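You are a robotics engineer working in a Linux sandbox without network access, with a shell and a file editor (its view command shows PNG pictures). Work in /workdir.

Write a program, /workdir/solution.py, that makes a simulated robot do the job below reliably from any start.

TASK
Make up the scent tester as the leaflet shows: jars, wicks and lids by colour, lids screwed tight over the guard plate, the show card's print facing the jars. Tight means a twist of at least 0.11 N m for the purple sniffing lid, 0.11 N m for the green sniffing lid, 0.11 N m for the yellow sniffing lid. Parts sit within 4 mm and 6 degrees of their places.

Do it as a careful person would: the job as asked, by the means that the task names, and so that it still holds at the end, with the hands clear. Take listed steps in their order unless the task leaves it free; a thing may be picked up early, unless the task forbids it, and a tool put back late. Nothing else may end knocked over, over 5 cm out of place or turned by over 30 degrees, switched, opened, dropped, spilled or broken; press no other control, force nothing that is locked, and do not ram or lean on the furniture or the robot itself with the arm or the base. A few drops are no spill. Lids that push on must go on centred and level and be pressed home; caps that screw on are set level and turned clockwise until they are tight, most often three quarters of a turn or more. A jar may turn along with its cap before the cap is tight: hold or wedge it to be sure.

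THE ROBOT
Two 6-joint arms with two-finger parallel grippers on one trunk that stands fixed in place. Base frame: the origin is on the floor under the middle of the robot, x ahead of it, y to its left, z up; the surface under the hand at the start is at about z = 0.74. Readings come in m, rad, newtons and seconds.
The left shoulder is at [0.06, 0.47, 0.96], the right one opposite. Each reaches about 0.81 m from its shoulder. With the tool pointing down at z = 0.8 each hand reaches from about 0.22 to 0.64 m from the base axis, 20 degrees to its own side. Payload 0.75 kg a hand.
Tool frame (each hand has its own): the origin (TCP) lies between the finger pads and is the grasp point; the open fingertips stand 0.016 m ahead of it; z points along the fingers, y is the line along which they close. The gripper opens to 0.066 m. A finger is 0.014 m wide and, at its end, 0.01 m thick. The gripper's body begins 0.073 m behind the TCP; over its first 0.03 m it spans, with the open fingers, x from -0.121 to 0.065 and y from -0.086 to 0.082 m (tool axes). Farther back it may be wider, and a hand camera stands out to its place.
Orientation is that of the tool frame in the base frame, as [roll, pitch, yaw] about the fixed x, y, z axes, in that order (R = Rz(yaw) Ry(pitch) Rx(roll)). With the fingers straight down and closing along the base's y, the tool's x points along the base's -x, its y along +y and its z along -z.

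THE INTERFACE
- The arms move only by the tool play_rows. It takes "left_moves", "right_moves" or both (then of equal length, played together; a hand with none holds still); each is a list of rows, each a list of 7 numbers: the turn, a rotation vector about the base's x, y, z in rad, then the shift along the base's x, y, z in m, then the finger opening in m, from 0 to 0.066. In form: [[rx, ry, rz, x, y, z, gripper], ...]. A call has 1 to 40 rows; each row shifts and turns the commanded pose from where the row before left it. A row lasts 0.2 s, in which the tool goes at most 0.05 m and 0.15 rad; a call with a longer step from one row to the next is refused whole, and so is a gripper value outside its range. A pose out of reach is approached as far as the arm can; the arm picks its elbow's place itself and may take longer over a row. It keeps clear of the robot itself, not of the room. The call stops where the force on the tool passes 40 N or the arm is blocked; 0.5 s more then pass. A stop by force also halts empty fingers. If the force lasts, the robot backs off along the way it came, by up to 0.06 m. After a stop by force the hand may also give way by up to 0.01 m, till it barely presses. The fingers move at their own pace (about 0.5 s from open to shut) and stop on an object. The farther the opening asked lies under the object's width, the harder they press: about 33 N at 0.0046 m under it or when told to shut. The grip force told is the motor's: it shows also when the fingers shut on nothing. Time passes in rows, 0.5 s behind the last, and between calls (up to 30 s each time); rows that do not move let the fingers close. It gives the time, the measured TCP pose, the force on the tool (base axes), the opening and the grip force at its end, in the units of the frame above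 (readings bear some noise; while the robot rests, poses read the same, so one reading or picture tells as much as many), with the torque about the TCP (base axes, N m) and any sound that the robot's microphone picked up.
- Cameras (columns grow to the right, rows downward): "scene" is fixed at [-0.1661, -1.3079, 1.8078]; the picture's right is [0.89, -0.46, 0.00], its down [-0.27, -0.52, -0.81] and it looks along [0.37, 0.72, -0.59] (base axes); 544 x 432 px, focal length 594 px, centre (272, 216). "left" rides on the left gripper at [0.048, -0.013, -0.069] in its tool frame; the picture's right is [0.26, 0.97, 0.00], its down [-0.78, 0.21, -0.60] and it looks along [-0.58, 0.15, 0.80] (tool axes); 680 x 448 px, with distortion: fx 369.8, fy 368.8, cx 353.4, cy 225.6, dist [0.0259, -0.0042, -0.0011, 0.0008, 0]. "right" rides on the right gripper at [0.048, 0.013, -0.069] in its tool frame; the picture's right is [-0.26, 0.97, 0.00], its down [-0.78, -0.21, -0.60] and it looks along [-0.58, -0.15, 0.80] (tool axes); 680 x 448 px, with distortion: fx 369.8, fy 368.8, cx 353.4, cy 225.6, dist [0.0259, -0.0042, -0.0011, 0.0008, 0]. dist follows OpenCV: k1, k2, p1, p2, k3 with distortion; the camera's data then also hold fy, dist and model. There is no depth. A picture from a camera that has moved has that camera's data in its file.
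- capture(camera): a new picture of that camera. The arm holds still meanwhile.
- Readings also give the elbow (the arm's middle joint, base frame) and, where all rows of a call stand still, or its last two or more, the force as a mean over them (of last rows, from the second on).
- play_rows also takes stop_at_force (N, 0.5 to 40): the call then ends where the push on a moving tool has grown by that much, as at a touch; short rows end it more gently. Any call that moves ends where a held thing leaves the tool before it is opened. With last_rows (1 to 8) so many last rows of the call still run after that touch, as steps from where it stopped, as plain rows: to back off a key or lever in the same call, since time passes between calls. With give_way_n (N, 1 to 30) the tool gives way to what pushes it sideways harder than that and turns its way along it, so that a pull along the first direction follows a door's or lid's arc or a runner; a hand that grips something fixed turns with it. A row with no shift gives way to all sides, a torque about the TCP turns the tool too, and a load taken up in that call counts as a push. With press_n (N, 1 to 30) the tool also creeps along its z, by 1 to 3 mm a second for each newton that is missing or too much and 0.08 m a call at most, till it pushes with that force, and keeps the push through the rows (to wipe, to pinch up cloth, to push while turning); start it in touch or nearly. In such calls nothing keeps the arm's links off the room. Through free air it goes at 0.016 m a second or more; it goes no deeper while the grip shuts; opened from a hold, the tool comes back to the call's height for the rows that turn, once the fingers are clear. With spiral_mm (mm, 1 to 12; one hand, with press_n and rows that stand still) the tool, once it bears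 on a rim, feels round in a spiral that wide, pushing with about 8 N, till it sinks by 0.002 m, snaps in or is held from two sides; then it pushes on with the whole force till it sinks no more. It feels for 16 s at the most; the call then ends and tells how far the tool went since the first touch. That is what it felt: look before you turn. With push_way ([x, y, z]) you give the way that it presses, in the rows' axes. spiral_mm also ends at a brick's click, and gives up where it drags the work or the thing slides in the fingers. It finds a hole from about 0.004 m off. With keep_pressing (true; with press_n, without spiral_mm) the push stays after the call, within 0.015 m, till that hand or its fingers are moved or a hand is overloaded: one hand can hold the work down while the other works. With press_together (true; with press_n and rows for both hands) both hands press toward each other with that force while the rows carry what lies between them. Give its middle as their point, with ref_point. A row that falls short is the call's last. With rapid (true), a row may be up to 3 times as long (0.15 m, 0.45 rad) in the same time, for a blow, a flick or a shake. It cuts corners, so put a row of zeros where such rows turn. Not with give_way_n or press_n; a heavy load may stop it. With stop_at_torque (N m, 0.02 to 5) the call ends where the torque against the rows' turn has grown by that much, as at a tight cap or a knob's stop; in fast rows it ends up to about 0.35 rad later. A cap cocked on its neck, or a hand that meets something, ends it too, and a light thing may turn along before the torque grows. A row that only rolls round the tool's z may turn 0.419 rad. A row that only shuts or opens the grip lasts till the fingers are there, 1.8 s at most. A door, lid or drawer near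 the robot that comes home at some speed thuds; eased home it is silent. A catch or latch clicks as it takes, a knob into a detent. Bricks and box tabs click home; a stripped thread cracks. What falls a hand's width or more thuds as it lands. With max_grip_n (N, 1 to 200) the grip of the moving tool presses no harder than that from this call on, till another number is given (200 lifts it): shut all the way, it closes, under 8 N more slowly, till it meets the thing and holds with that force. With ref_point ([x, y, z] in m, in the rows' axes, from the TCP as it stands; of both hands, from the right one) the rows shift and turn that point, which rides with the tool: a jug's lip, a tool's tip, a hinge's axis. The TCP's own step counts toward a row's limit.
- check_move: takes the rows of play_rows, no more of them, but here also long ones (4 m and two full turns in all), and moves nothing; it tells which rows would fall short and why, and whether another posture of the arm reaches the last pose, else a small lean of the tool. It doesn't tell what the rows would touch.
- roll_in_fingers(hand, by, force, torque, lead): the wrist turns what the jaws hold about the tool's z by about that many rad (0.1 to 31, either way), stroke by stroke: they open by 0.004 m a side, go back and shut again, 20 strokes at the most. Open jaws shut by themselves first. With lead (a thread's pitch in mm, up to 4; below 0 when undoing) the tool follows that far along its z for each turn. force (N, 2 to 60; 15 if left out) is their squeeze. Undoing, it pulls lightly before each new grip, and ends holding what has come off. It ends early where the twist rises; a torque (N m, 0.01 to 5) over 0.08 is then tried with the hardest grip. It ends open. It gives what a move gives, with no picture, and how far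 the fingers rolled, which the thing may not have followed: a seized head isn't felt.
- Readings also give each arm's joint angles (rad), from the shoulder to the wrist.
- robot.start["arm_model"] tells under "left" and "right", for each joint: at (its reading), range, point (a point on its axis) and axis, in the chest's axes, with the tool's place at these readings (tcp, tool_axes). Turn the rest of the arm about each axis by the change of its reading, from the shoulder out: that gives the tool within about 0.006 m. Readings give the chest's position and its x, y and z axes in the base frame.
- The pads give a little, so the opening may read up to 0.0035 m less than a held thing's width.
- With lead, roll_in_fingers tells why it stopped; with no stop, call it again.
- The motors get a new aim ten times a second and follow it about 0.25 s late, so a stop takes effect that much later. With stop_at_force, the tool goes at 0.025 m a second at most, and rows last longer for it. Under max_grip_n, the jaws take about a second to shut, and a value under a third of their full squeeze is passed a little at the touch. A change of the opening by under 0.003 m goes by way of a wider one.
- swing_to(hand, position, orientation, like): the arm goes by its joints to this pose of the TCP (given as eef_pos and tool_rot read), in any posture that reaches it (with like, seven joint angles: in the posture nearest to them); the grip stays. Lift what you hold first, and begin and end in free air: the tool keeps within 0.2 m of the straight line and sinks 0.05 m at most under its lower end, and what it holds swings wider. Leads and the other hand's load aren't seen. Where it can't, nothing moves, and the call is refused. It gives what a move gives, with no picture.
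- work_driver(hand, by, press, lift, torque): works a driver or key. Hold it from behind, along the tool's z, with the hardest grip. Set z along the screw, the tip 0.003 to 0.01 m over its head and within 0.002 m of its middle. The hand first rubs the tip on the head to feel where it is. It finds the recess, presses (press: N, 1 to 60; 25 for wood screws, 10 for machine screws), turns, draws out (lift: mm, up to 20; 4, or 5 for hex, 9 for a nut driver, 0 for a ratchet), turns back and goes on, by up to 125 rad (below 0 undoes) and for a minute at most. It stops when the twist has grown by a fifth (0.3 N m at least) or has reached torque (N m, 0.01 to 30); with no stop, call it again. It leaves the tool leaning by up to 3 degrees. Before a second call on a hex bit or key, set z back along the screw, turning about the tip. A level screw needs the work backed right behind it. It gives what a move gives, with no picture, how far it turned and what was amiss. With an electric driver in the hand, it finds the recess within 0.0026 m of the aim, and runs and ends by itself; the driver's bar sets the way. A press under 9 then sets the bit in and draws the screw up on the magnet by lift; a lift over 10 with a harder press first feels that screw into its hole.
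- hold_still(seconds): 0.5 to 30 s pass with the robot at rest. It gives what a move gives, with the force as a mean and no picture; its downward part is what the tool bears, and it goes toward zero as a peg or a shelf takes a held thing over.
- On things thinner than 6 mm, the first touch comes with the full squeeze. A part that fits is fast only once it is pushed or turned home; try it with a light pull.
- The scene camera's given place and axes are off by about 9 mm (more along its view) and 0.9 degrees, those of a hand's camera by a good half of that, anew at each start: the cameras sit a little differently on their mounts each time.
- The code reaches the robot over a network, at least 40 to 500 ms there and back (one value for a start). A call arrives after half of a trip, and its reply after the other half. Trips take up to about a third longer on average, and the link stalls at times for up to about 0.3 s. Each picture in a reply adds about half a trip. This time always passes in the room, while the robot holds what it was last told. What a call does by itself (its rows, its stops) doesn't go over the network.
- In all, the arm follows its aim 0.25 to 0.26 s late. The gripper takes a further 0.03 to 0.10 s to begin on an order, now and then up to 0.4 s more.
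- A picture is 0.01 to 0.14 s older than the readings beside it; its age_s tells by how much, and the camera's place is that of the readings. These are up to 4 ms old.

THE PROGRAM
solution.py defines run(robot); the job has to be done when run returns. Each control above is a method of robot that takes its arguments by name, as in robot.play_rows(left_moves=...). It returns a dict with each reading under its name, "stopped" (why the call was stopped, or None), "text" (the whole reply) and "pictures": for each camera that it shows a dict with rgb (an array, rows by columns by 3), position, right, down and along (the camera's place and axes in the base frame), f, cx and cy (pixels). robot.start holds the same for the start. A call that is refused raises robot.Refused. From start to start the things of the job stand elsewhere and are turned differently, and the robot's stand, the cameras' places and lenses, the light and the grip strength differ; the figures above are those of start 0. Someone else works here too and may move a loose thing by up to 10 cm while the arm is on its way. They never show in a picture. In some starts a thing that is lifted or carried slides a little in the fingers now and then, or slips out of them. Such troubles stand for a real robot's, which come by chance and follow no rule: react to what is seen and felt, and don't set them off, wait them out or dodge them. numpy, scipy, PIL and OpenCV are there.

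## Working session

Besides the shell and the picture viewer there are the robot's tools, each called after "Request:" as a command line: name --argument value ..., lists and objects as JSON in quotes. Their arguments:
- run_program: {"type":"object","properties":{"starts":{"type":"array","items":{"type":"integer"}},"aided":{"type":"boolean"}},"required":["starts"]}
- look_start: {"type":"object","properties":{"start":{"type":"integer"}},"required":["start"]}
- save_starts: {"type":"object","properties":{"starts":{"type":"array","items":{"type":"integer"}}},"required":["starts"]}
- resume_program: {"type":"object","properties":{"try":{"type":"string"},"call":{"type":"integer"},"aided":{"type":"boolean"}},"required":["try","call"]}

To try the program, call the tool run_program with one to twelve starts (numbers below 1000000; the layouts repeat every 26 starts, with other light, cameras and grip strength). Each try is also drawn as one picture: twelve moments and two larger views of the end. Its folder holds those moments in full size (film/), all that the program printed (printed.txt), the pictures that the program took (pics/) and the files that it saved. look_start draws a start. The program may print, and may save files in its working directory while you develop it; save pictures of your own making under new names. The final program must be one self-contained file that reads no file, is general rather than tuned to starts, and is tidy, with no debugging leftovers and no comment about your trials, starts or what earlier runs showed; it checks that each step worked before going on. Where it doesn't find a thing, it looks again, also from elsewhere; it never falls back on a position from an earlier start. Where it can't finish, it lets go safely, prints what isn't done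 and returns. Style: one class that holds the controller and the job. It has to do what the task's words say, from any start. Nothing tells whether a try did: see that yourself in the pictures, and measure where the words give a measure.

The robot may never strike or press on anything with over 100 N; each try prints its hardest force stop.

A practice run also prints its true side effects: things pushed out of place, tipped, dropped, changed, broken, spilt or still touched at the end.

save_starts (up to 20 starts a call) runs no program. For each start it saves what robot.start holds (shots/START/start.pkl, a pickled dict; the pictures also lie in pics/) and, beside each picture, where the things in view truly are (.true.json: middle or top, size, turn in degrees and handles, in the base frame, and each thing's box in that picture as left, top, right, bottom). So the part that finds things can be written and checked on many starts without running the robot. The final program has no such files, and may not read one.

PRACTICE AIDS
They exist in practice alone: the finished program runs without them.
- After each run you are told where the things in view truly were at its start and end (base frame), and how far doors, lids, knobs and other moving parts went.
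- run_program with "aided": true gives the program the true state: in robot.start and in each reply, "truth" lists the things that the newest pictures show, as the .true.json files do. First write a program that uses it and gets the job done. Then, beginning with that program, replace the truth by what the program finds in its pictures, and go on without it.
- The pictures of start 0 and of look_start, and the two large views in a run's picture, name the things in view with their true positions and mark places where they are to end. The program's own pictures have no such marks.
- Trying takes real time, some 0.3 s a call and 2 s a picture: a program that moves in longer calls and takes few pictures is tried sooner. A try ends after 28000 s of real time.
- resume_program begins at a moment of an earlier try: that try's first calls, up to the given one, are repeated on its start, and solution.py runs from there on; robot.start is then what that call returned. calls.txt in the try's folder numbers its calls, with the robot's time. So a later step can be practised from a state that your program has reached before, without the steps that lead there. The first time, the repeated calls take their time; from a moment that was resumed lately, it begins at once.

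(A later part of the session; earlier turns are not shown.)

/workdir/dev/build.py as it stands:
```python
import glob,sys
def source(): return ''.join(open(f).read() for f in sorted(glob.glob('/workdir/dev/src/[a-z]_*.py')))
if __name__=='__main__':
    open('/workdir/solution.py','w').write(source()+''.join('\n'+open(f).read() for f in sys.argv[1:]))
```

```bash
cd /workdir/dev; grep -vE 'settle|fingers|sight base|travel|plan_s' /workdir/runs/048_start1045/log.txt | cut -c1-200 | sed -n '/TRUTH/,$p' | grep -v wrist_t | head -40
```

```text
TRUTH wedged 13 pjar:783/3 gjar:786/6 yjar:782/0 gate:801/6 plid:810/3 glid:815/6 [([0.501, -0.092, 0.754], 178.0)]
 456 p5    831.1 locate base 0.0 
!! 456 p5 sight the base isn't where it was [base 0.57/143][base 0.58/143]
TRUTH after pjar:783/3 gjar:786/6 yjar:782/0 gate:801/6 plid:810/3 glid:815/6 ylid:748/0 [([0.501, -0.092, 0.754], 178.0)]
 461 p6    837.9 recover ok
 479 p14   870.1 advance CK green lid done False cpu 6
 481 p15   877.3 locate green lid 0.0 
!! 481 p15 sight the green lid isn't where it was [base 0.64/163][base 0.64/163]
TRUTH after pjar:783/3 gjar:786/6 yjar:782/0 gate:801/6 plid:810/3 glid:815/6 ylid:748/0 [([0.501, -0.092, 0.754], 178.0)]
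 486 p16   884.2 recover ok
 504 p24   916.2 locate green lid 0.0 
 504 p24   916.2 locate_fallen green lid r[  8.2  -1.9 -178.4] t[  -4.7   -9.9   67.4] share 1.00 met 184 n17
 504 p24   916.2 advance CK green lid done False cpu 12
 506 p25   924.7 measure_lid green lid share 0.97 met 56 n4 seat r[  0.8  -5.6  -0.0] t[  -4.1    0.6    7.2]
 507 p25   926.9 slide r[ -0.2   0.0  -0.1] t[  -0.1   -0.5   -0.4] Fz 3
 509 p25   929.6 slide r[ -0.1   0.7   0.2] t[  -3.8    2.6   -2.1] Fz -2
 510 p25   931.0 slide r[ -0.2   0.8   0.8] t[  -5.1    4.9   -3.3] Fz -2
 511 p25   932.6 slide r[ -0.3   1.0   0.7] t[  -8.6    5.7   -3.0] Fz 7
 516 p26   938.2 measure_lid green lid share 1.00 met 58 n4 seat r[  0.6  -6.1  -0.0] t[  -3.5    0.9    7.7]
 518 p27   942.4 measure_lid green lid share 1.00 met 62 n4 seat r[ -0.1  -5.5   0.0] t[  -3.9   -0.0    7.2]
 519 p27   944.5 slide r[  0.2  -0.1   0.3] t[   0.4    1.0    1.2] Fz 1
 526 p28   964.7 measure_lid green lid share 0.89 met 50 n4 seat r[  1.5  -4.5  -0.1] t[  -3.9   -1.5    7.0]
 535 p29   987.8 measure_lid green lid share 0.38 met 22 n4 seat r[ 14.2   2.7   0.3] t[   1.2   -2.0    9.4]
 538 p29   998.5 slide r[  0.2   0.0  -0.0] t[   0.5    1.0   -2.6] Fz -4
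 539 p30   998.5 measure_held green lid share 1.00 met 41 n1 r[  0.4  -7.5  -0.1] t[   2.2   -0.2   -4.2]
 539 p30   998.5 unscrew green lid
 539 p30   998.5 mend green lid
 539 p30   998.5 advance CK green lid done False cpu 15
 539 p30   998.5 plan ======== green lid right cost 1.5 direct held
 541 p31  1004.4 measure_held green lid share 1.00 met 39 n2 r[  0.2  -0.4  -0.0] t[  -0.1    0.1    0.2]
 546 p32  1009.7 measure_held green lid share 1.00 met 42 n2 r[  0.1  -1.0  -0.0] t[   0.2    0.0   -0.2]
 551 p32  1016.6 slide r[ -0.4   0.4   0.0] t[  -1.9   -2.2   -3.2] Fz 3
 552 p32  1021.5 sink green lid to -4 True n=1 (2.1 2.3 -0.3) (-1.6 0.4 -6.1)
 553 p32  1022.7 slide r[  0.0  -0.2  -0.2] t[   1.0   -0.5   -2.2] Fz -3
 553 p32  1022.7 sink green lid to -8 True n=0 (-1.0 0.5 -5.6)
 554 p32  1024.5 lower green lid True 0.7
 559 p33  1029.9 sight green lid share 1.00 met 68 n2 r[ -1.1  -1.5  -0.0] t[  -0.3    0.7    1.7] seat r[  1.1   1.6  -0.0] t[   0.3   -0.7    7.4]
 559 p33  1029.9 advance CK green lid done False cpu 15
TRUTH after pjar:782/0 gjar:782/0 yjar:782/0 gate:792/0 plid:809/0 glid:815/0 ylid:748/0 [([0.501, -0.092, 0.754], 178.0)]
```

```bash
cd /workdir/dev; cp -r src src_049; python3 build.py; awk 'length>120' /workdir/solution.py; grep -c "^class " /workdir/solution.py; grep -nE "open\(|pickle|truth|log\(" /workdir/solution.py | head; python3 -m pyflakes /workdir/solution.py 2>&1 | head
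```

```text
1
python3.13: No module named pyflakes
```

Request:
run_program --starts '[1104,1105,1106,1107,1108,1109,1110,1111,1112,1113,1114,1115]'

```text
start 1104: the program ran to its end; ended at 1142 s after 578 calls; force stops 0; side effects: none; picture: runs/049_start1104/film.png
truly, at the start (base frame, m): tester base middle [0.48, -0.02, 0.754], turned -90.0 degrees; purple scent jar middle [0.622, 0.124, 0.77], turned -18.0 degrees; purple scent wick middle [0.565, 0.198, 0.762], turned -21.0 degrees; green scent jar middle [0.372, 0.12, 0.77], turned -150.0 degrees; green scent wick middle [0.546, 0.25, 0.762], turned -68.0 degrees; yellow scent jar middle [0.504, 0.166, 0.77], turned 167.0 degrees; yellow scent wick middle [0.392, 0.206, 0.762], turned -21.0 degrees; guard plate middle [0.615, -0.016, 0.747], turned -80.0 degrees; teal show card middle [0.588, -0.24, 0.801], turned -78.0 degrees; purple sniffing lid middle [0.459, -0.261, 0.748], turned 29.0 degrees; green sniffing lid middle [0.464, -0.175, 0.748], turned 110.0 degrees; yellow sniffing lid middle [0.381, -0.253, 0.748], turned 148.0 degrees; card holder middle [0.589, -0.24, 0.752], turned -78.0 degrees
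truly, at the end (base frame, m): tester base middle [0.48, -0.02, 0.754], turned -90.0 degrees; purple scent jar middle [0.47, 0.046, 0.782], turned 0.0 degrees; green scent jar middle [0.47, -0.02, 0.782], turned 89.0 degrees; yellow scent jar middle [0.47, -0.086, 0.782], turned 89.0 degrees; guard plate middle [0.47, -0.019, 0.792], turned -90.0 degrees; teal show card middle [0.538, -0.02, 0.807], turned -90.0 degrees; purple sniffing lid middle [0.47, 0.046, 0.809], turned 124.0 degrees; green sniffing lid middle [0.47, -0.02, 0.809], turned 106.0 degrees; yellow sniffing lid middle [0.47, -0.086, 0.809], turned 166.0 degrees; deep shelf board middle [0.396, -0.638, 0.753], turned -90.0 degrees; shallow shelf board middle [0.531, -0.638, 0.753], turned -90.0 degrees
The scent tester is made up.

start 1105: the program ran to its end; ended at 1036 s after 573 calls; force stops 0; side effects: none; picture: runs/049_start1105/film.png
truly, at the start (base frame, m): tester base middle [0.467, -0.014, 0.754], turned -88.0 degrees; purple scent jar middle [0.631, 0.146, 0.77], turned 120.0 degrees; purple scent wick middle [0.437, 0.153, 0.762], turned 35.0 degrees; green scent jar middle [0.337, 0.133, 0.77], turned 35.0 degrees; green scent wick middle [0.496, 0.266, 0.762], turned -87.0 degrees; yellow scent jar middle [0.535, 0.154, 0.77], turned -55.0 degrees; yellow scent wick middle [0.45, 0.233, 0.762], turned -43.0 degrees; guard plate middle [0.617, -0.017, 0.747], turned -82.0 degrees; teal show card middle [0.564, -0.302, 0.801], turned -99.0 degrees; purple sniffing lid middle [0.47, -0.242, 0.748], turned -44.0 degrees; green sniffing lid middle [0.468, -0.166, 0.748], turned 23.0 degrees; yellow sniffing lid middle [0.382, -0.224, 0.748], turned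 41.0 degrees; card holder middle [0.565, -0.302, 0.752], turned -99.0 degrees; small left-foot grey bear slipper middle [0.387, 0.461, 0.773], turned -88.0 degrees; pink size ticket middle [0.613, 0.455, 0.767], turned -90.0 degrees; ticket holder middle [0.595, 0.455, 0.75], turned -90.0 degrees
truly, at the end (base frame, m): tester base middle [0.466, -0.013, 0.754], turned -88.0 degrees; purple scent jar middle [0.454, 0.053, 0.782], turned 92.0 degrees; green scent jar middle [0.456, -0.013, 0.782], turned 1.0 degrees; yellow scent jar middle [0.459, -0.079, 0.782], turned -89.0 degrees; guard plate middle [0.456, -0.013, 0.792], turned -88.0 degrees; teal show card middle [0.526, -0.01, 0.807], turned -88.0 degrees; purple sniffing lid middle [0.454, 0.053, 0.809], turned 57.0 degrees; green sniffing lid middle [0.456, -0.013, 0.809], turned 27.0 degrees; yellow sniffing lid middle [0.459, -0.079, 0.809], turned 45.0 degrees; small left-foot grey bear slipper middle [0.387, 0.461, 0.773], turned -88.0 degrees; deep shelf board middle [0.396, -0.638, 0.753], turned -90.0 degrees; card holder middle [0.564, -0.302, 0.752], turned -99.0 degrees; shallow shelf board middle [0.531, -0.638, 0.753], turned -90.0 degrees; ticket holder middle [0.595, 0.455, 0.75], turned -90.0 degrees
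The scent tester is made up.

start 1106: the program ran to its end; ended at 1115 s after 587 calls; force stops 0; side effects: none; picture: runs/049_start1106/film.png
truly, at the start (base frame, m): tester base middle [0.481, -0.157, 0.754], turned 86.0 degrees; purple scent jar middle [0.542, 0.008, 0.77], turned 94.0 degrees; purple scent wick middle [0.405, 0.083, 0.762], turned 64.0 degrees; green scent jar middle [0.407, 0.018, 0.77], turned 136.0 degrees; green scent wick middle [0.637, 0.149, 0.762], turned -100.0 degrees; yellow scent jar middle [0.56, 0.09, 0.77], turned -76.0 degrees; yellow scent wick middle [0.531, 0.183, 0.762], turned 17.0 degrees; guard plate middle [0.63, -0.087, 0.747], turned -82.0 degrees; teal show card middle [0.64, -0.344, 0.801], turned -77.0 degrees; purple sniffing lid middle [0.411, -0.356, 0.748], turned 24.0 degrees; green sniffing lid middle [0.525, -0.342, 0.748], turned 32.0 degrees; yellow sniffing lid middle [0.361, -0.254, 0.748], turned -24.0 degrees; small left-foot grey bear slipper middle [0.387, 0.361, 0.773], turned -88.0 degrees; purple size ticket middle [0.541, 0.355, 0.767], turned -90.0 degrees; grey size ticket middle [0.577, 0.355, 0.767], turned -90.0 degrees; card holder middle [0.641, -0.343, 0.752], turned -77.0 degrees
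truly, at the end (base frame, m): tester base middle [0.481, -0.158, 0.754], turned 86.0 degrees; yellow scent jar middle [0.496, -0.093, 0.782], turned -5.0 degrees; guard plate middle [0.49, -0.159, 0.792], turned -95.0 degrees; teal show card middle [0.422, -0.153, 0.807], turned 86.0 degrees; purple sniffing lid middle [0.486, -0.224, 0.809], turned 44.0 degrees; green sniffing lid middle [0.491, -0.158, 0.809], turned 114.0 degrees; yellow sniffing lid middle [0.496, -0.093, 0.809], turned 51.0 degrees; deep shelf board middle [0.396, -0.738, 0.753], turned -90.0 degrees
The scent tester is made up.

start 1107: the program ran to its end; ended at 954 s after 521 calls; force stops 0; side effects: none; picture: runs/049_start1107/film.png
truly, at the start (base frame, m): tester base middle [0.389, 0.073, 0.754], turned -91.0 degrees; purple scent jar middle [0.614, 0.212, 0.77], turned -110.0 degrees; purple scent wick middle [0.632, 0.295, 0.762], turned 73.0 degrees; green scent jar middle [0.421, 0.279, 0.77], turned -178.0 degrees; green scent wick middle [0.723, 0.284, 0.762], turned 109.0 degrees; yellow scent jar middle [0.507, 0.206, 0.77], turned -130.0 degrees; yellow scent wick middle [0.477, 0.325, 0.762], turned -105.0 degrees; guard plate middle [0.604, 0.071, 0.747], turned 108.0 degrees; teal show card middle [0.577, -0.214, 0.801], turned -92.0 degrees; purple sniffing lid middle [0.483, -0.206, 0.748], turned 108.0 degrees; green sniffing lid middle [0.511, -0.045, 0.748], turned 82.0 degrees; yellow sniffing lid middle [0.391, -0.178, 0.748], turned -103.0 degrees; small left-foot grey bear slipper middle [0.387, 0.511, 0.773], turned -88.0 degrees; purple size ticket middle [0.541, 0.505, 0.767], turned -90.0 degrees; grey size ticket middle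 [0.577, 0.505, 0.767], turned -90.0 degrees; card holder middle [0.578, -0.214, 0.752], turned -92.0 degrees
truly, at the end (base frame, m): tester base middle [0.389, 0.073, 0.754], turned -91.0 degrees; green scent jar middle [0.379, 0.073, 0.782], turned 87.0 degrees; yellow scent jar middle [0.378, 0.007, 0.782], turned 177.0 degrees; guard plate middle [0.379, 0.073, 0.792], turned 88.0 degrees; teal show card middle [0.445, 0.072, 0.807], turned -91.0 degrees; purple sniffing lid middle [0.381, 0.139, 0.809], turned -150.0 degrees; green sniffing lid middle [0.379, 0.073, 0.809], turned 112.0 degrees; yellow sniffing lid middle [0.378, 0.007, 0.809], turned -64.0 degrees; small left-foot grey bear slipper middle [0.387, 0.511, 0.773], turned -88.0 degrees; deep shelf board middle [0.396, -0.588, 0.753], turned -90.0 degrees; small right-foot purple rabbit slipper middle [0.388, 0.608, 0.768], turned 85.0 degrees; purple size ticket middle [0.541, 0.505, 0.767], turned -90.0 degrees; shallow shelf board middle [0.531, -0.588, 0.753], turned -90.0 degrees; grey size ticket middle [0.577, 0.505, 0.767], turned -90.0 degrees
Hitch: the yellow jar isn't where it was.
The scent tester is made up.

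start 1108: the program ran to its end; ended at 1097 s after 592 calls; force stops 0; side effects: none; picture: runs/049_start1108/film.png
truly, at the start (base frame, m): tester base middle [0.451, -0.074, 0.754], turned 161.0 degrees; purple scent jar middle [0.564, 0.121, 0.77], turned 5.0 degrees; purple scent wick middle [0.412, 0.167, 0.762], turned -110.0 degrees; green scent jar middle [0.384, 0.076, 0.77], turned -167.0 degrees; green scent wick middle [0.664, 0.231, 0.762], turned -155.0 degrees; yellow scent jar middle [0.491, 0.133, 0.77], turned 127.0 degrees; yellow scent wick middle [0.417, 0.257, 0.762], turned -122.0 degrees; guard plate middle [0.61, -0.07, 0.747], turned -88.0 degrees; teal show card middle [0.576, -0.358, 0.801], turned -92.0 degrees; purple sniffing lid middle [0.456, -0.346, 0.748], turned 133.0 degrees; green sniffing lid middle [0.46, -0.234, 0.748], turned 92.0 degrees; yellow sniffing lid middle [0.393, -0.256, 0.748], turned -70.0 degrees; small left-foot grey bear slipper middle [0.387, 0.411, 0.773], turned -88.0 degrees
truly, at the end (base frame, m): tester base middle [0.451, -0.074, 0.754], turned 161.0 degrees; purple scent jar middle [0.517, -0.086, 0.782], turned -20.0 degrees; green scent jar middle [0.455, -0.064, 0.782], turned 160.0 degrees; yellow scent jar middle [0.392, -0.043, 0.782], turned 160.0 degrees; guard plate middle [0.454, -0.064, 0.792], turned 161.0 degrees; teal show card middle [0.432, -0.13, 0.807], turned 161.0 degrees; purple sniffing lid middle [0.517, -0.086, 0.809], turned 161.0 degrees; green sniffing lid middle [0.455, -0.064, 0.809], turned 115.0 degrees; yellow sniffing lid middle [0.392, -0.043, 0.809], turned -37.0 degrees; purple size ticket middle [0.541, 0.405, 0.767],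 turned -90.0 degrees; deep shelf board middle [0.396, -0.688, 0.753], turned -90.0 degrees; grey size ticket middle [0.577, 0.405, 0.767], turned -90.0 degrees; card holder middle [0.575, -0.358, 0.752], turned -93.0 degrees; ticket holder middle [0.595, 0.405, 0.75], turned -90.0 degrees; pink size ticket middle [0.613, 0.405, 0.767], turned -90.0 degrees
Hitch: the purple jar isn't where it was.
Hitch: the card can't be made out in the fingers.
Hitch: the card can't be made out in the fingers.
The scent tester is made up.

start 1109: the program ran to its end; ended at 1593 s after 727 calls; force stops 0; side effects: none; picture: runs/049_start1109/film.png
truly, at the start (base frame, m): tester base middle [0.454, -0.048, 0.754], turned 3.0 degrees; purple scent jar middle [0.722, 0.148, 0.77], turned 27.0 degrees; purple scent wick middle [0.387, 0.225, 0.762], turned 100.0 degrees; green scent jar middle [0.473, 0.075, 0.77], turned 125.0 degrees; green scent wick middle [0.642, 0.192, 0.762], turned -117.0 degrees; yellow scent jar middle [0.446, 0.164, 0.77], turned -8.0 degrees; yellow scent wick middle [0.532, 0.177, 0.762], turned 78.0 degrees; guard plate middle [0.617, -0.012, 0.747], turned -87.0 degrees; teal show card middle [0.618, -0.23, 0.801], turned -88.0 degrees; purple sniffing lid middle [0.387, -0.295, 0.748], turned -1.0 degrees; green sniffing lid middle [0.511, -0.241, 0.748], turned 50.0 degrees; yellow sniffing lid middle [0.355, -0.224, 0.748], turned 14.0 degrees
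truly, at the end (base frame, m): tester base middle [0.454, -0.048, 0.754], turned 3.0 degrees; purple scent jar middle [0.389, -0.061, 0.782], turned 2.0 degrees; guard plate middle [0.456, -0.058, 0.792], turned 3.0 degrees; teal show card middle [0.452, 0.007, 0.807], turned 3.0 degrees; purple sniffing lid middle [0.389, -0.061, 0.809], turned 59.0 degrees; green sniffing lid middle [0.455, -0.059, 0.809], turned 66.0 degrees; yellow sniffing lid middle [0.52, -0.055, 0.809], turned 114.0 degrees; small left-foot grey bear slipper middle [0.387, 0.461, 0.773], turned -88.0 degrees; small right-foot purple rabbit slipper middle [0.388, 0.558, 0.768], turned 85.0 degrees; deep shelf board middle [0.396, -0.638, 0.753], turned -90.0 degrees; purple size ticket middle [0.541, 0.455, 0.767], turned -90.0 degrees; grey size ticket middle [0.577, 0.455, 0.767], turned -90.0 degrees; ticket holder middle [0.595, 0.455, 0.75], turned -90.0 degrees; shallow shelf board middle [0.531, -0.638, 0.753], turned -90.0 degrees; pink size ticket middle [0.613, 0.455, 0.767], turned -90.0 degrees
Hitch: the left arm was stopped: stopped in row 8 (left hand): the held thing left the tool; the commanded pose is now the measured one.
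Hitch: the fingers did not shut on the green jar.
The scent tester is made up.

start 1110: the program ran to its end; ended at 1095 s after 598 calls; force stops 0; side effects: none; picture: runs/049_start1110/film.png
truly, at the start (base frame, m): tester base middle [0.481, -0.079, 0.754], turned 100.0 degrees; purple scent jar middle [0.631, 0.156, 0.77], turned 178.0 degrees; purple scent wick middle [0.467, 0.122, 0.762], turned 71.0 degrees; green scent jar middle [0.346, 0.032, 0.77], turned -136.0 degrees; green scent wick middle [0.475, 0.204, 0.762], turned 144.0 degrees; yellow scent jar middle [0.562, 0.065, 0.77], turned 179.0 degrees; yellow scent wick middle [0.523, 0.121, 0.762], turned -166.0 degrees; guard plate middle [0.626, -0.099, 0.747], turned -84.0 degrees; teal show card middle [0.584, -0.332, 0.801], turned -75.0 degrees; purple sniffing lid middle [0.382, -0.382, 0.748], turned -105.0 degrees; green sniffing lid middle [0.489, -0.279, 0.748], turned -32.0 degrees; yellow sniffing lid middle [0.346, -0.278, 0.748], turned -98.0 degrees; card holder middle [0.585, -0.332, 0.752], turned -75.0 degrees; small left-foot grey bear slipper middle [0.387, 0.411, 0.773], turned -88.0 degrees; deep shelf board middle [0.396, -0.688, 0.753], turned -90.0 degrees; shallow shelf board middle [0.531, -0.688, 0.753], turned -90.0 degrees
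truly, at the end (base frame, m): tester base middle [0.481, -0.079, 0.754], turned 100.0 degrees; purple scent jar middle [0.502, -0.142, 0.782], turned 9.0 degrees; yellow scent jar middle [0.48, -0.013, 0.782], turned 99.0 degrees; guard plate middle [0.491, -0.076, 0.792], turned -81.0 degrees; teal show card middle [0.422, -0.09, 0.807], turned 100.0 degrees; purple sniffing lid middle [0.502, -0.142, 0.809], turned -71.0 degrees; green sniffing lid middle [0.491, -0.077, 0.809], turned 62.0 degrees; yellow sniffing lid middle [0.48, -0.013, 0.809], turned 22.0 degrees; small left-foot grey bear slipper middle [0.387, 0.411, 0.773], turned -88.0 degrees; small right-foot purple rabbit slipper middle [0.388, 0.508, 0.768], turned 85.0 degrees; purple size ticket middle [0.541, 0.405, 0.767], turned -90.0 degrees; deep shelf board middle [0.396, -0.688, 0.753], turned -90.0 degrees; grey size ticket middle [0.577, 0.405, 0.767], turned -90.0 degrees; card holder middle [0.583, -0.332, 0.752], turned -75.0 degrees; ticket holder middle [0.595, 0.405, 0.75], turned -90.0 degrees; pink size ticket middle [0.613, 0.405, 0.767], turned -90.0 degrees
The scent tester is made up.

start 1111: the program ran to its end; ended at 1342 s after 574 calls; force stops 0; side effects: none; picture: runs/049_start1111/film.png
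truly, at the start (base frame, m): tester base middle [0.403, -0.055, 0.754], turned 85.0 degrees; purple scent jar middle [0.527, -0.086, 0.77], turned 108.0 degrees; purple scent wick middle [0.482, 0.132, 0.762], turned 71.0 degrees; green scent jar middle [0.349, 0.166, 0.77], turned -114.0 degrees; green scent wick middle [0.694, 0.2, 0.762], turned 42.0 degrees; yellow scent jar middle [0.544, 0.135, 0.77], turned -115.0 degrees; yellow scent wick middle [0.423, 0.127, 0.762], turned -140.0 degrees; guard plate middle [0.608, -0.053, 0.747], turned -92.0 degrees; teal show card middle [0.599, -0.295, 0.801], turned -90.0 degrees; purple sniffing lid middle [0.509, -0.336, 0.748], turned -150.0 degrees; green sniffing lid middle [0.527, -0.237, 0.748], turned -1.0 degrees; yellow sniffing lid middle [0.428, -0.261, 0.748], turned -17.0 degrees; small left-foot grey bear slipper middle [0.387, 0.411, 0.773], turned -88.0 degrees; purple size ticket middle [0.541, 0.405, 0.767], turned -90.0 degrees; card holder middle [0.6, -0.295, 0.752], turned -90.0 degrees
truly, at the end (base frame, m): tester base middle [0.402, -0.054, 0.754], turned 85.0 degrees; purple scent jar middle [0.406, -0.121, 0.782], turned 175.0 degrees; yellow scent jar middle [0.417, 0.01, 0.782], turned 174.0 degrees; guard plate middle [0.411, -0.055, 0.792], turned 85.0 degrees; teal show card middle [0.347, -0.05, 0.807], turned 85.0 degrees; purple sniffing lid middle [0.406, -0.121, 0.809], turned 117.0 degrees; green sniffing lid middle [0.412, -0.055, 0.809], turned 65.0 degrees; yellow sniffing lid middle [0.417, 0.01, 0.809], turned 13.0 degrees; small left-foot grey bear slipper middle [0.387, 0.411, 0.773], turned -88.0 degrees; small right-foot purple rabbit slipper middle [0.387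, 0.508, 0.768], turned 85.0 degrees; purple size ticket middle [0.541, 0.405, 0.767], turned -90.0 degrees; deep shelf board middle [0.397, -0.688, 0.753], turned -90.0 degrees; grey size ticket middle [0.577, 0.405, 0.767], turned -90.0 degrees; ticket holder middle [0.595, 0.405, 0.75], turned -90.0 degrees; pink size ticket middle [0.613, 0.405, 0.767], turned -90.0 degrees; long carton tray middle [0.387, 0.75, 0.753], turned -90.0 degrees
Hitch: the purple jar isn't where it was.
The scent tester is made up.

start 1112: the program ran to its end; ended at 1060 s after 573 calls; force stops 0; side effects: none; picture: runs/049_start1112/film.png
truly, at the start (base frame, m): tester base middle [0.471, -0.078, 0.754], turned -93.0 degrees; purple scent jar middle [0.567, 0.152, 0.77], turned -77.0 degrees; purple scent wick middle [0.456, 0.196, 0.762], turned -168.0 degrees; green scent jar middle [0.478, 0.084, 0.77], turned 45.0 degrees; green scent wick middle [0.594, 0.043, 0.762], turned 175.0 degrees; yellow scent jar middle [0.56, 0.091, 0.77], turned 173.0 degrees; yellow scent wick middle [0.363, 0.041, 0.762], turned -21.0 degrees; guard plate middle [0.616, -0.085, 0.747], turned 104.0 degrees; teal show card middle [0.582, -0.401, 0.801], turned -112.0 degrees; purple sniffing lid middle [0.42, -0.261, 0.748], turned -180.0 degrees; green sniffing lid middle [0.549, -0.235, 0.748], turned 8.0 degrees; yellow sniffing lid middle [0.345, -0.097, 0.748], turned -110.0 degrees; small left-foot grey bear slipper middle [0.387, 0.361, 0.773], turned -88.0 degrees; purple size ticket middle [0.541, 0.355, 0.767], turned -90.0 degrees; card holder middle [0.583, -0.401, 0.752], turned -112.0 degrees; grey size ticket middle [0.577, 0.355, 0.767], turned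 -90.0 degrees
truly, at the end (base frame, m): tester base middle [0.471, -0.078, 0.754], turned -93.0 degrees; purple scent jar middle [0.465, -0.012, 0.782], turned -94.0 degrees; green scent jar middle [0.461, -0.078, 0.782], turned -5.0 degrees; yellow scent jar middle [0.457, -0.144, 0.782], turned 85.0 degrees; guard plate middle [0.462, -0.078, 0.792], turned -94.0 degrees; teal show card middle [0.529, -0.081, 0.807], turned -93.0 degrees; purple sniffing lid middle [0.465, -0.012, 0.809], turned -82.0 degrees; green sniffing lid middle [0.461, -0.078, 0.809], turned 13.0 degrees; yellow sniffing lid middle [0.457, -0.144, 0.809], turned -137.0 degrees; small right-foot purple rabbit slipper middle [0.388, 0.458, 0.768], turned 85.0 degrees; small left-foot grey bear slipper middle [0.387, 0.361, 0.773], turned -88.0 degrees; purple size ticket middle [0.541, 0.355, 0.767], turned -90.0 degrees; long carton tray middle [0.387, 0.7, 0.753], turned -90.0 degrees; grey size ticket middle [0.577, 0.355, 0.767], turned -90.0 degrees; card holder middle [0.582, -0.401, 0.752], turned -112.0 degrees; deep shelf board middle [0.396, -0.738, 0.753], turned -90.0 degrees
The scent tester is made up.

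start 1113: the program ran to its end; ended at 1101 s after 608 calls; force stops 0; side effects: none; picture: runs/049_start1113/film.png
truly, at the start (base frame, m): tester base middle [0.479, 0.005, 0.754], turned -94.0 degrees; purple scent jar middle [0.592, 0.163, 0.77], turned -160.0 degrees; purple scent wick middle [0.508, 0.185, 0.762], turned 90.0 degrees; green scent jar middle [0.352, 0.063, 0.77], turned 149.0 degrees; green scent wick middle [0.651, 0.185, 0.762], turned 18.0 degrees; yellow scent jar middle [0.45, 0.184, 0.77], turned -121.0 degrees; yellow scent wick middle [0.45, 0.262, 0.762], turned 37.0 degrees; guard plate middle [0.614, -0.041, 0.747], turned -86.0 degrees; teal show card middle [0.591, -0.279, 0.801], turned -91.0 degrees; purple sniffing lid middle [0.456, -0.304, 0.748], turned 177.0 degrees; green sniffing lid middle [0.53, -0.141, 0.748], turned 94.0 degrees; yellow sniffing lid middle [0.444, -0.149, 0.748], turned -148.0 degrees; small left-foot grey bear slipper middle [0.387, 0.461, 0.773], turned -88.0 degrees; card holder middle [0.592, -0.279, 0.752], turned -91.0 degrees
truly, at the end (base frame, m): tester base middle [0.479, 0.005, 0.754], turned -94.0 degrees; purple scent jar middle [0.474, 0.071, 0.782], turned -94.0 degrees; green scent jar middle [0.469, 0.006, 0.782], turned 85.0 degrees; yellow scent jar middle [0.465, -0.06, 0.782], turned 85.0 degrees; guard plate middle [0.47, 0.006, 0.792], turned -94.0 degrees; teal show card middle [0.54, 0.0, 0.807], turned -94.0 degrees; purple sniffing lid middle [0.474, 0.071, 0.809], turned -56.0 degrees; green sniffing lid middle [0.469, 0.006, 0.809], turned 128.0 degrees; yellow sniffing lid middle [0.465, -0.06, 0.809], turned -137.0 degrees;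 small left-foot grey bear slipper middle [0.387, 0.461, 0.773], turned -88.0 degrees; small right-foot purple rabbit slipper middle [0.388, 0.558, 0.768], turned 85.0 degrees; deep shelf board middle [0.396, -0.638, 0.753], turned -90.0 degrees; purple size ticket middle [0.541, 0.455, 0.767], turned -90.0 degrees; grey size ticket middle [0.577, 0.455, 0.767], turned -90.0 degrees; ticket holder middle [0.595, 0.455, 0.75], turned -90.0 degrees; pink size ticket middle [0.613, 0.455, 0.767], turned -90.0 degrees
Hitch: the card won't go into its place.
The scent tester is made up.

start 1114: the program ran to its end; ended at 1012 s after 555 calls; force stops 0; side effects: none; picture: runs/049_start1114/film.png
truly, at the start (base frame, m): tester base middle [0.449, -0.147, 0.754], turned -5.0 degrees; purple scent jar middle [0.625, 0.083, 0.77], turned -9.0 degrees; purple scent wick middle [0.482, 0.172, 0.762], turned 57.0 degrees; green scent jar middle [0.391, 0.036, 0.77], turned 98.0 degrees; green scent wick middle [0.653, 0.138, 0.762], turned -49.0 degrees; yellow scent jar middle [0.469, -0.009, 0.77], turned -27.0 degrees; yellow scent wick middle [0.404, 0.11, 0.762], turned 60.0 degrees; guard plate middle [0.627, -0.069, 0.747], turned -82.0 degrees; teal show card middle [0.53, -0.394, 0.801], turned -111.0 degrees; purple sniffing lid middle [0.364, -0.439, 0.748], turned -15.0 degrees; green sniffing lid middle [0.429, -0.278, 0.748], turned -166.0 degrees; yellow sniffing lid middle [0.356, -0.293, 0.748], turned 85.0 degrees; card holder middle [0.531, -0.394, 0.752], turned -111.0 degrees; small left-foot grey bear slipper middle [0.387, 0.361, 0.773], turned -88.0 degrees; purple size ticket middle [0.541, 0.355, 0.767], turned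 -90.0 degrees; tester leaflet middle [0.79, -0.205, 0.873], turned -88.0 degrees
truly, at the end (base frame, m): tester base middle [0.449, -0.147, 0.754], turned -5.0 degrees; purple scent jar middle [0.382, -0.151, 0.782], turned -96.0 degrees; guard plate middle [0.447, -0.157, 0.792], turned 175.0 degrees; teal show card middle [0.453, -0.092, 0.807], turned -5.0 degrees; purple sniffing lid middle [0.382, -0.151, 0.809], turned 8.0 degrees; green sniffing lid middle [0.448, -0.157, 0.809], turned -141.0 degrees; yellow sniffing lid middle [0.514, -0.163, 0.809], turned 107.0 degrees; small right-foot purple rabbit slipper middle [0.388, 0.458, 0.768], turned 85.0 degrees; small left-foot grey bear slipper middle [0.387, 0.361, 0.773], turned -88.0 degrees; card holder middle [0.53, -0.394, 0.752], turned -111.0 degrees; purple size ticket middle [0.541, 0.355, 0.767], turned -90.0 degrees; long carton tray middle [0.387, 0.7, 0.753], turned -90.0 degrees; grey size ticket middle [0.577, 0.355, 0.767], turned -90.0 degrees; deep shelf board middle [0.396, -0.738, 0.753], turned -90.0 degrees; ticket holder middle [0.595, 0.355, 0.75], turned -90.0 degrees; pink size ticket middle [0.613, 0.355, 0.767], turned -90.0 degrees
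Hitch: the green jar isn't where it was.
The scent tester is made up.

start 1115: the program ran to its end; ended at 1088 s after 506 calls; force stops 0; side effects: none; picture: runs/049_start1115/film.png
truly, at the start (base frame, m): tester base middle [0.437, -0.039, 0.754], turned -94.0 degrees; purple scent jar middle [0.611, 0.263, 0.77], turned -41.0 degrees; purple scent wick middle [0.434, 0.26, 0.762], turned -18.0 degrees; green scent jar middle [0.452, 0.152, 0.77], turned -103.0 degrees; green scent wick middle [0.67, 0.174, 0.762], turned -168.0 degrees; yellow scent jar middle [0.597, 0.09, 0.77], turned -74.0 degrees; yellow scent wick middle [0.521, 0.124, 0.762], turned 14.0 degrees; guard plate middle [0.651, -0.054, 0.747], turned 70.0 degrees; teal show card middle [0.577, -0.262, 0.801], turned -85.0 degrees; purple sniffing lid middle [0.481, -0.313, 0.748], turned 154.0 degrees; green sniffing lid middle [0.466, -0.191, 0.748], turned 66.0 degrees; yellow sniffing lid middle [0.39, -0.256, 0.748], turned 144.0 degrees; small left-foot grey bear slipper middle [0.387, 0.461, 0.773], turned -88.0 degrees; card holder middle [0.578, -0.261, 0.752], turned -85.0 degrees
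truly, at the end (base frame, m): tester base middle [0.436, -0.037, 0.754], turned -94.0 degrees; purple scent jar middle [0.431, 0.029, 0.782], turned -4.0 degrees; green scent jar middle [0.426, -0.036, 0.782], turned 176.0 degrees; yellow scent jar middle [0.421, -0.103, 0.782], turned -96.0 degrees; guard plate middle [0.426, -0.036, 0.792], turned 86.0 degrees; teal show card middle [0.491, -0.041, 0.807], turned -94.0 degrees; purple sniffing lid middle [0.431, 0.029, 0.809], turned -94.0 degrees; green sniffing lid middle [0.426, -0.036, 0.809], turned 87.0 degrees; yellow sniffing lid middle [0.421, -0.103, 0.809], turned 174.0 degrees; small left-foot grey bear slipper middle [0.387, 0.461, 0.773], turned -88.0 degrees; deep shelf board middle [0.396, -0.638, 0.753], turned -90.0 degrees; shallow shelf board middle [0.531, -0.638, 0.753], turned -90.0 degrees
The scent tester is made up.
```

```bash
cd /workdir/runs/049_start1109; ls | head; ls film; cat printed.txt; grep -n "CARD\|SLOT\|slot" /workdir/dev/src/b_shapes.py | head -20; python3 - <<'EOF'
import numpy as np
D={1104:((.48,-.02,-90),(.538,-.02,-90)),1105:((.466,-.013,-88),(.526,-.01,-88)),1106:((.481,-.158,86),(.422,-.153,86)),1107:((.389,.073,-91),(.445,.072,-91)),1108:((.451,-.074,161),(.432,-.13,161)),1109:((.454,-.048,3),(.452,.007,3)),1110:((.481,-.079,100),(.422,-.09,100)),1111:((.402,-.054,85),(.347,-.05,85)),1112:((.471,-.078,-93),(.529,-.081,-93)),1113:((.479,.005,-94),(.54,0,-94)),1114:((.449,-.147,-5),(.453,-.092,-5)),1115:((.436,-.037,-94),(.491,-.041,-94))}
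for k,(b,c) in D.items():
    a=np.radians(b[2]); d=np.array(c[:2])-b[:2]
    print(k,np.round(1e3*np.array([d@[np.cos(a),np.sin(a)],d@[-np.sin(a),np.cos(a)]]),1))
EOF
```

```text
calls.txt
film
film.png
pics
printed.txt
solution.py
00_0s.png
01_50s.png
02_96s.png
03_176s.png
04_250s.png
05_390s.png
06_544s.png
07_749s.png
08_982s.png
09_1216s.png
10_1421s.png
11_1593s.png
Hitch: the left arm was stopped: stopped in row 8 (left hand): the held thing left the tool; the commanded pose is now the measured one.
Hitch: the fingers did not shut on the green jar.
The scent tester is made up.
8:SLOT_Y, SLOT_FLOOR = 58, 12
12:CARD_HALF_WIDTH, CARD_IN_HOLDER = 80, 6
95:    """A slab with the card's slot toward +y, three pockets, and a coloured label before each pocket."""
98:    edges += border(ring(82, 3.05, BASE_TOP, middle=(0, SLOT_Y)), "bright", False, (0.9, 9))
99:    edges += border(ring(81, 2, 26.4, middle=(0, SLOT_Y)), "bright", False, (-9, 0.3))
309:    things.append(make_thing("card", "teal", card_shape(), holds, (0, SLOT_Y, SLOT_FLOOR), BASE_TOP,
310:                             rests=[shift(z=CARD_IN_HOLDER * MM)]))
1104 [ 0. 58.]
1105 [-0.9 60.1]
1106 [ 0.9 59.2]
1107 [ 0. 56.]
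1108 [-0.3 59.1]
1109 [ 0.9 55. ]
1110 [-0.6 60. ]
1111 [-0.8 55.1]
1112 [-0.  58.1]
1113 [ 0.7 61.2]
1114 [-0.8 55.1]
1115 [ 0.2 55.1]
```

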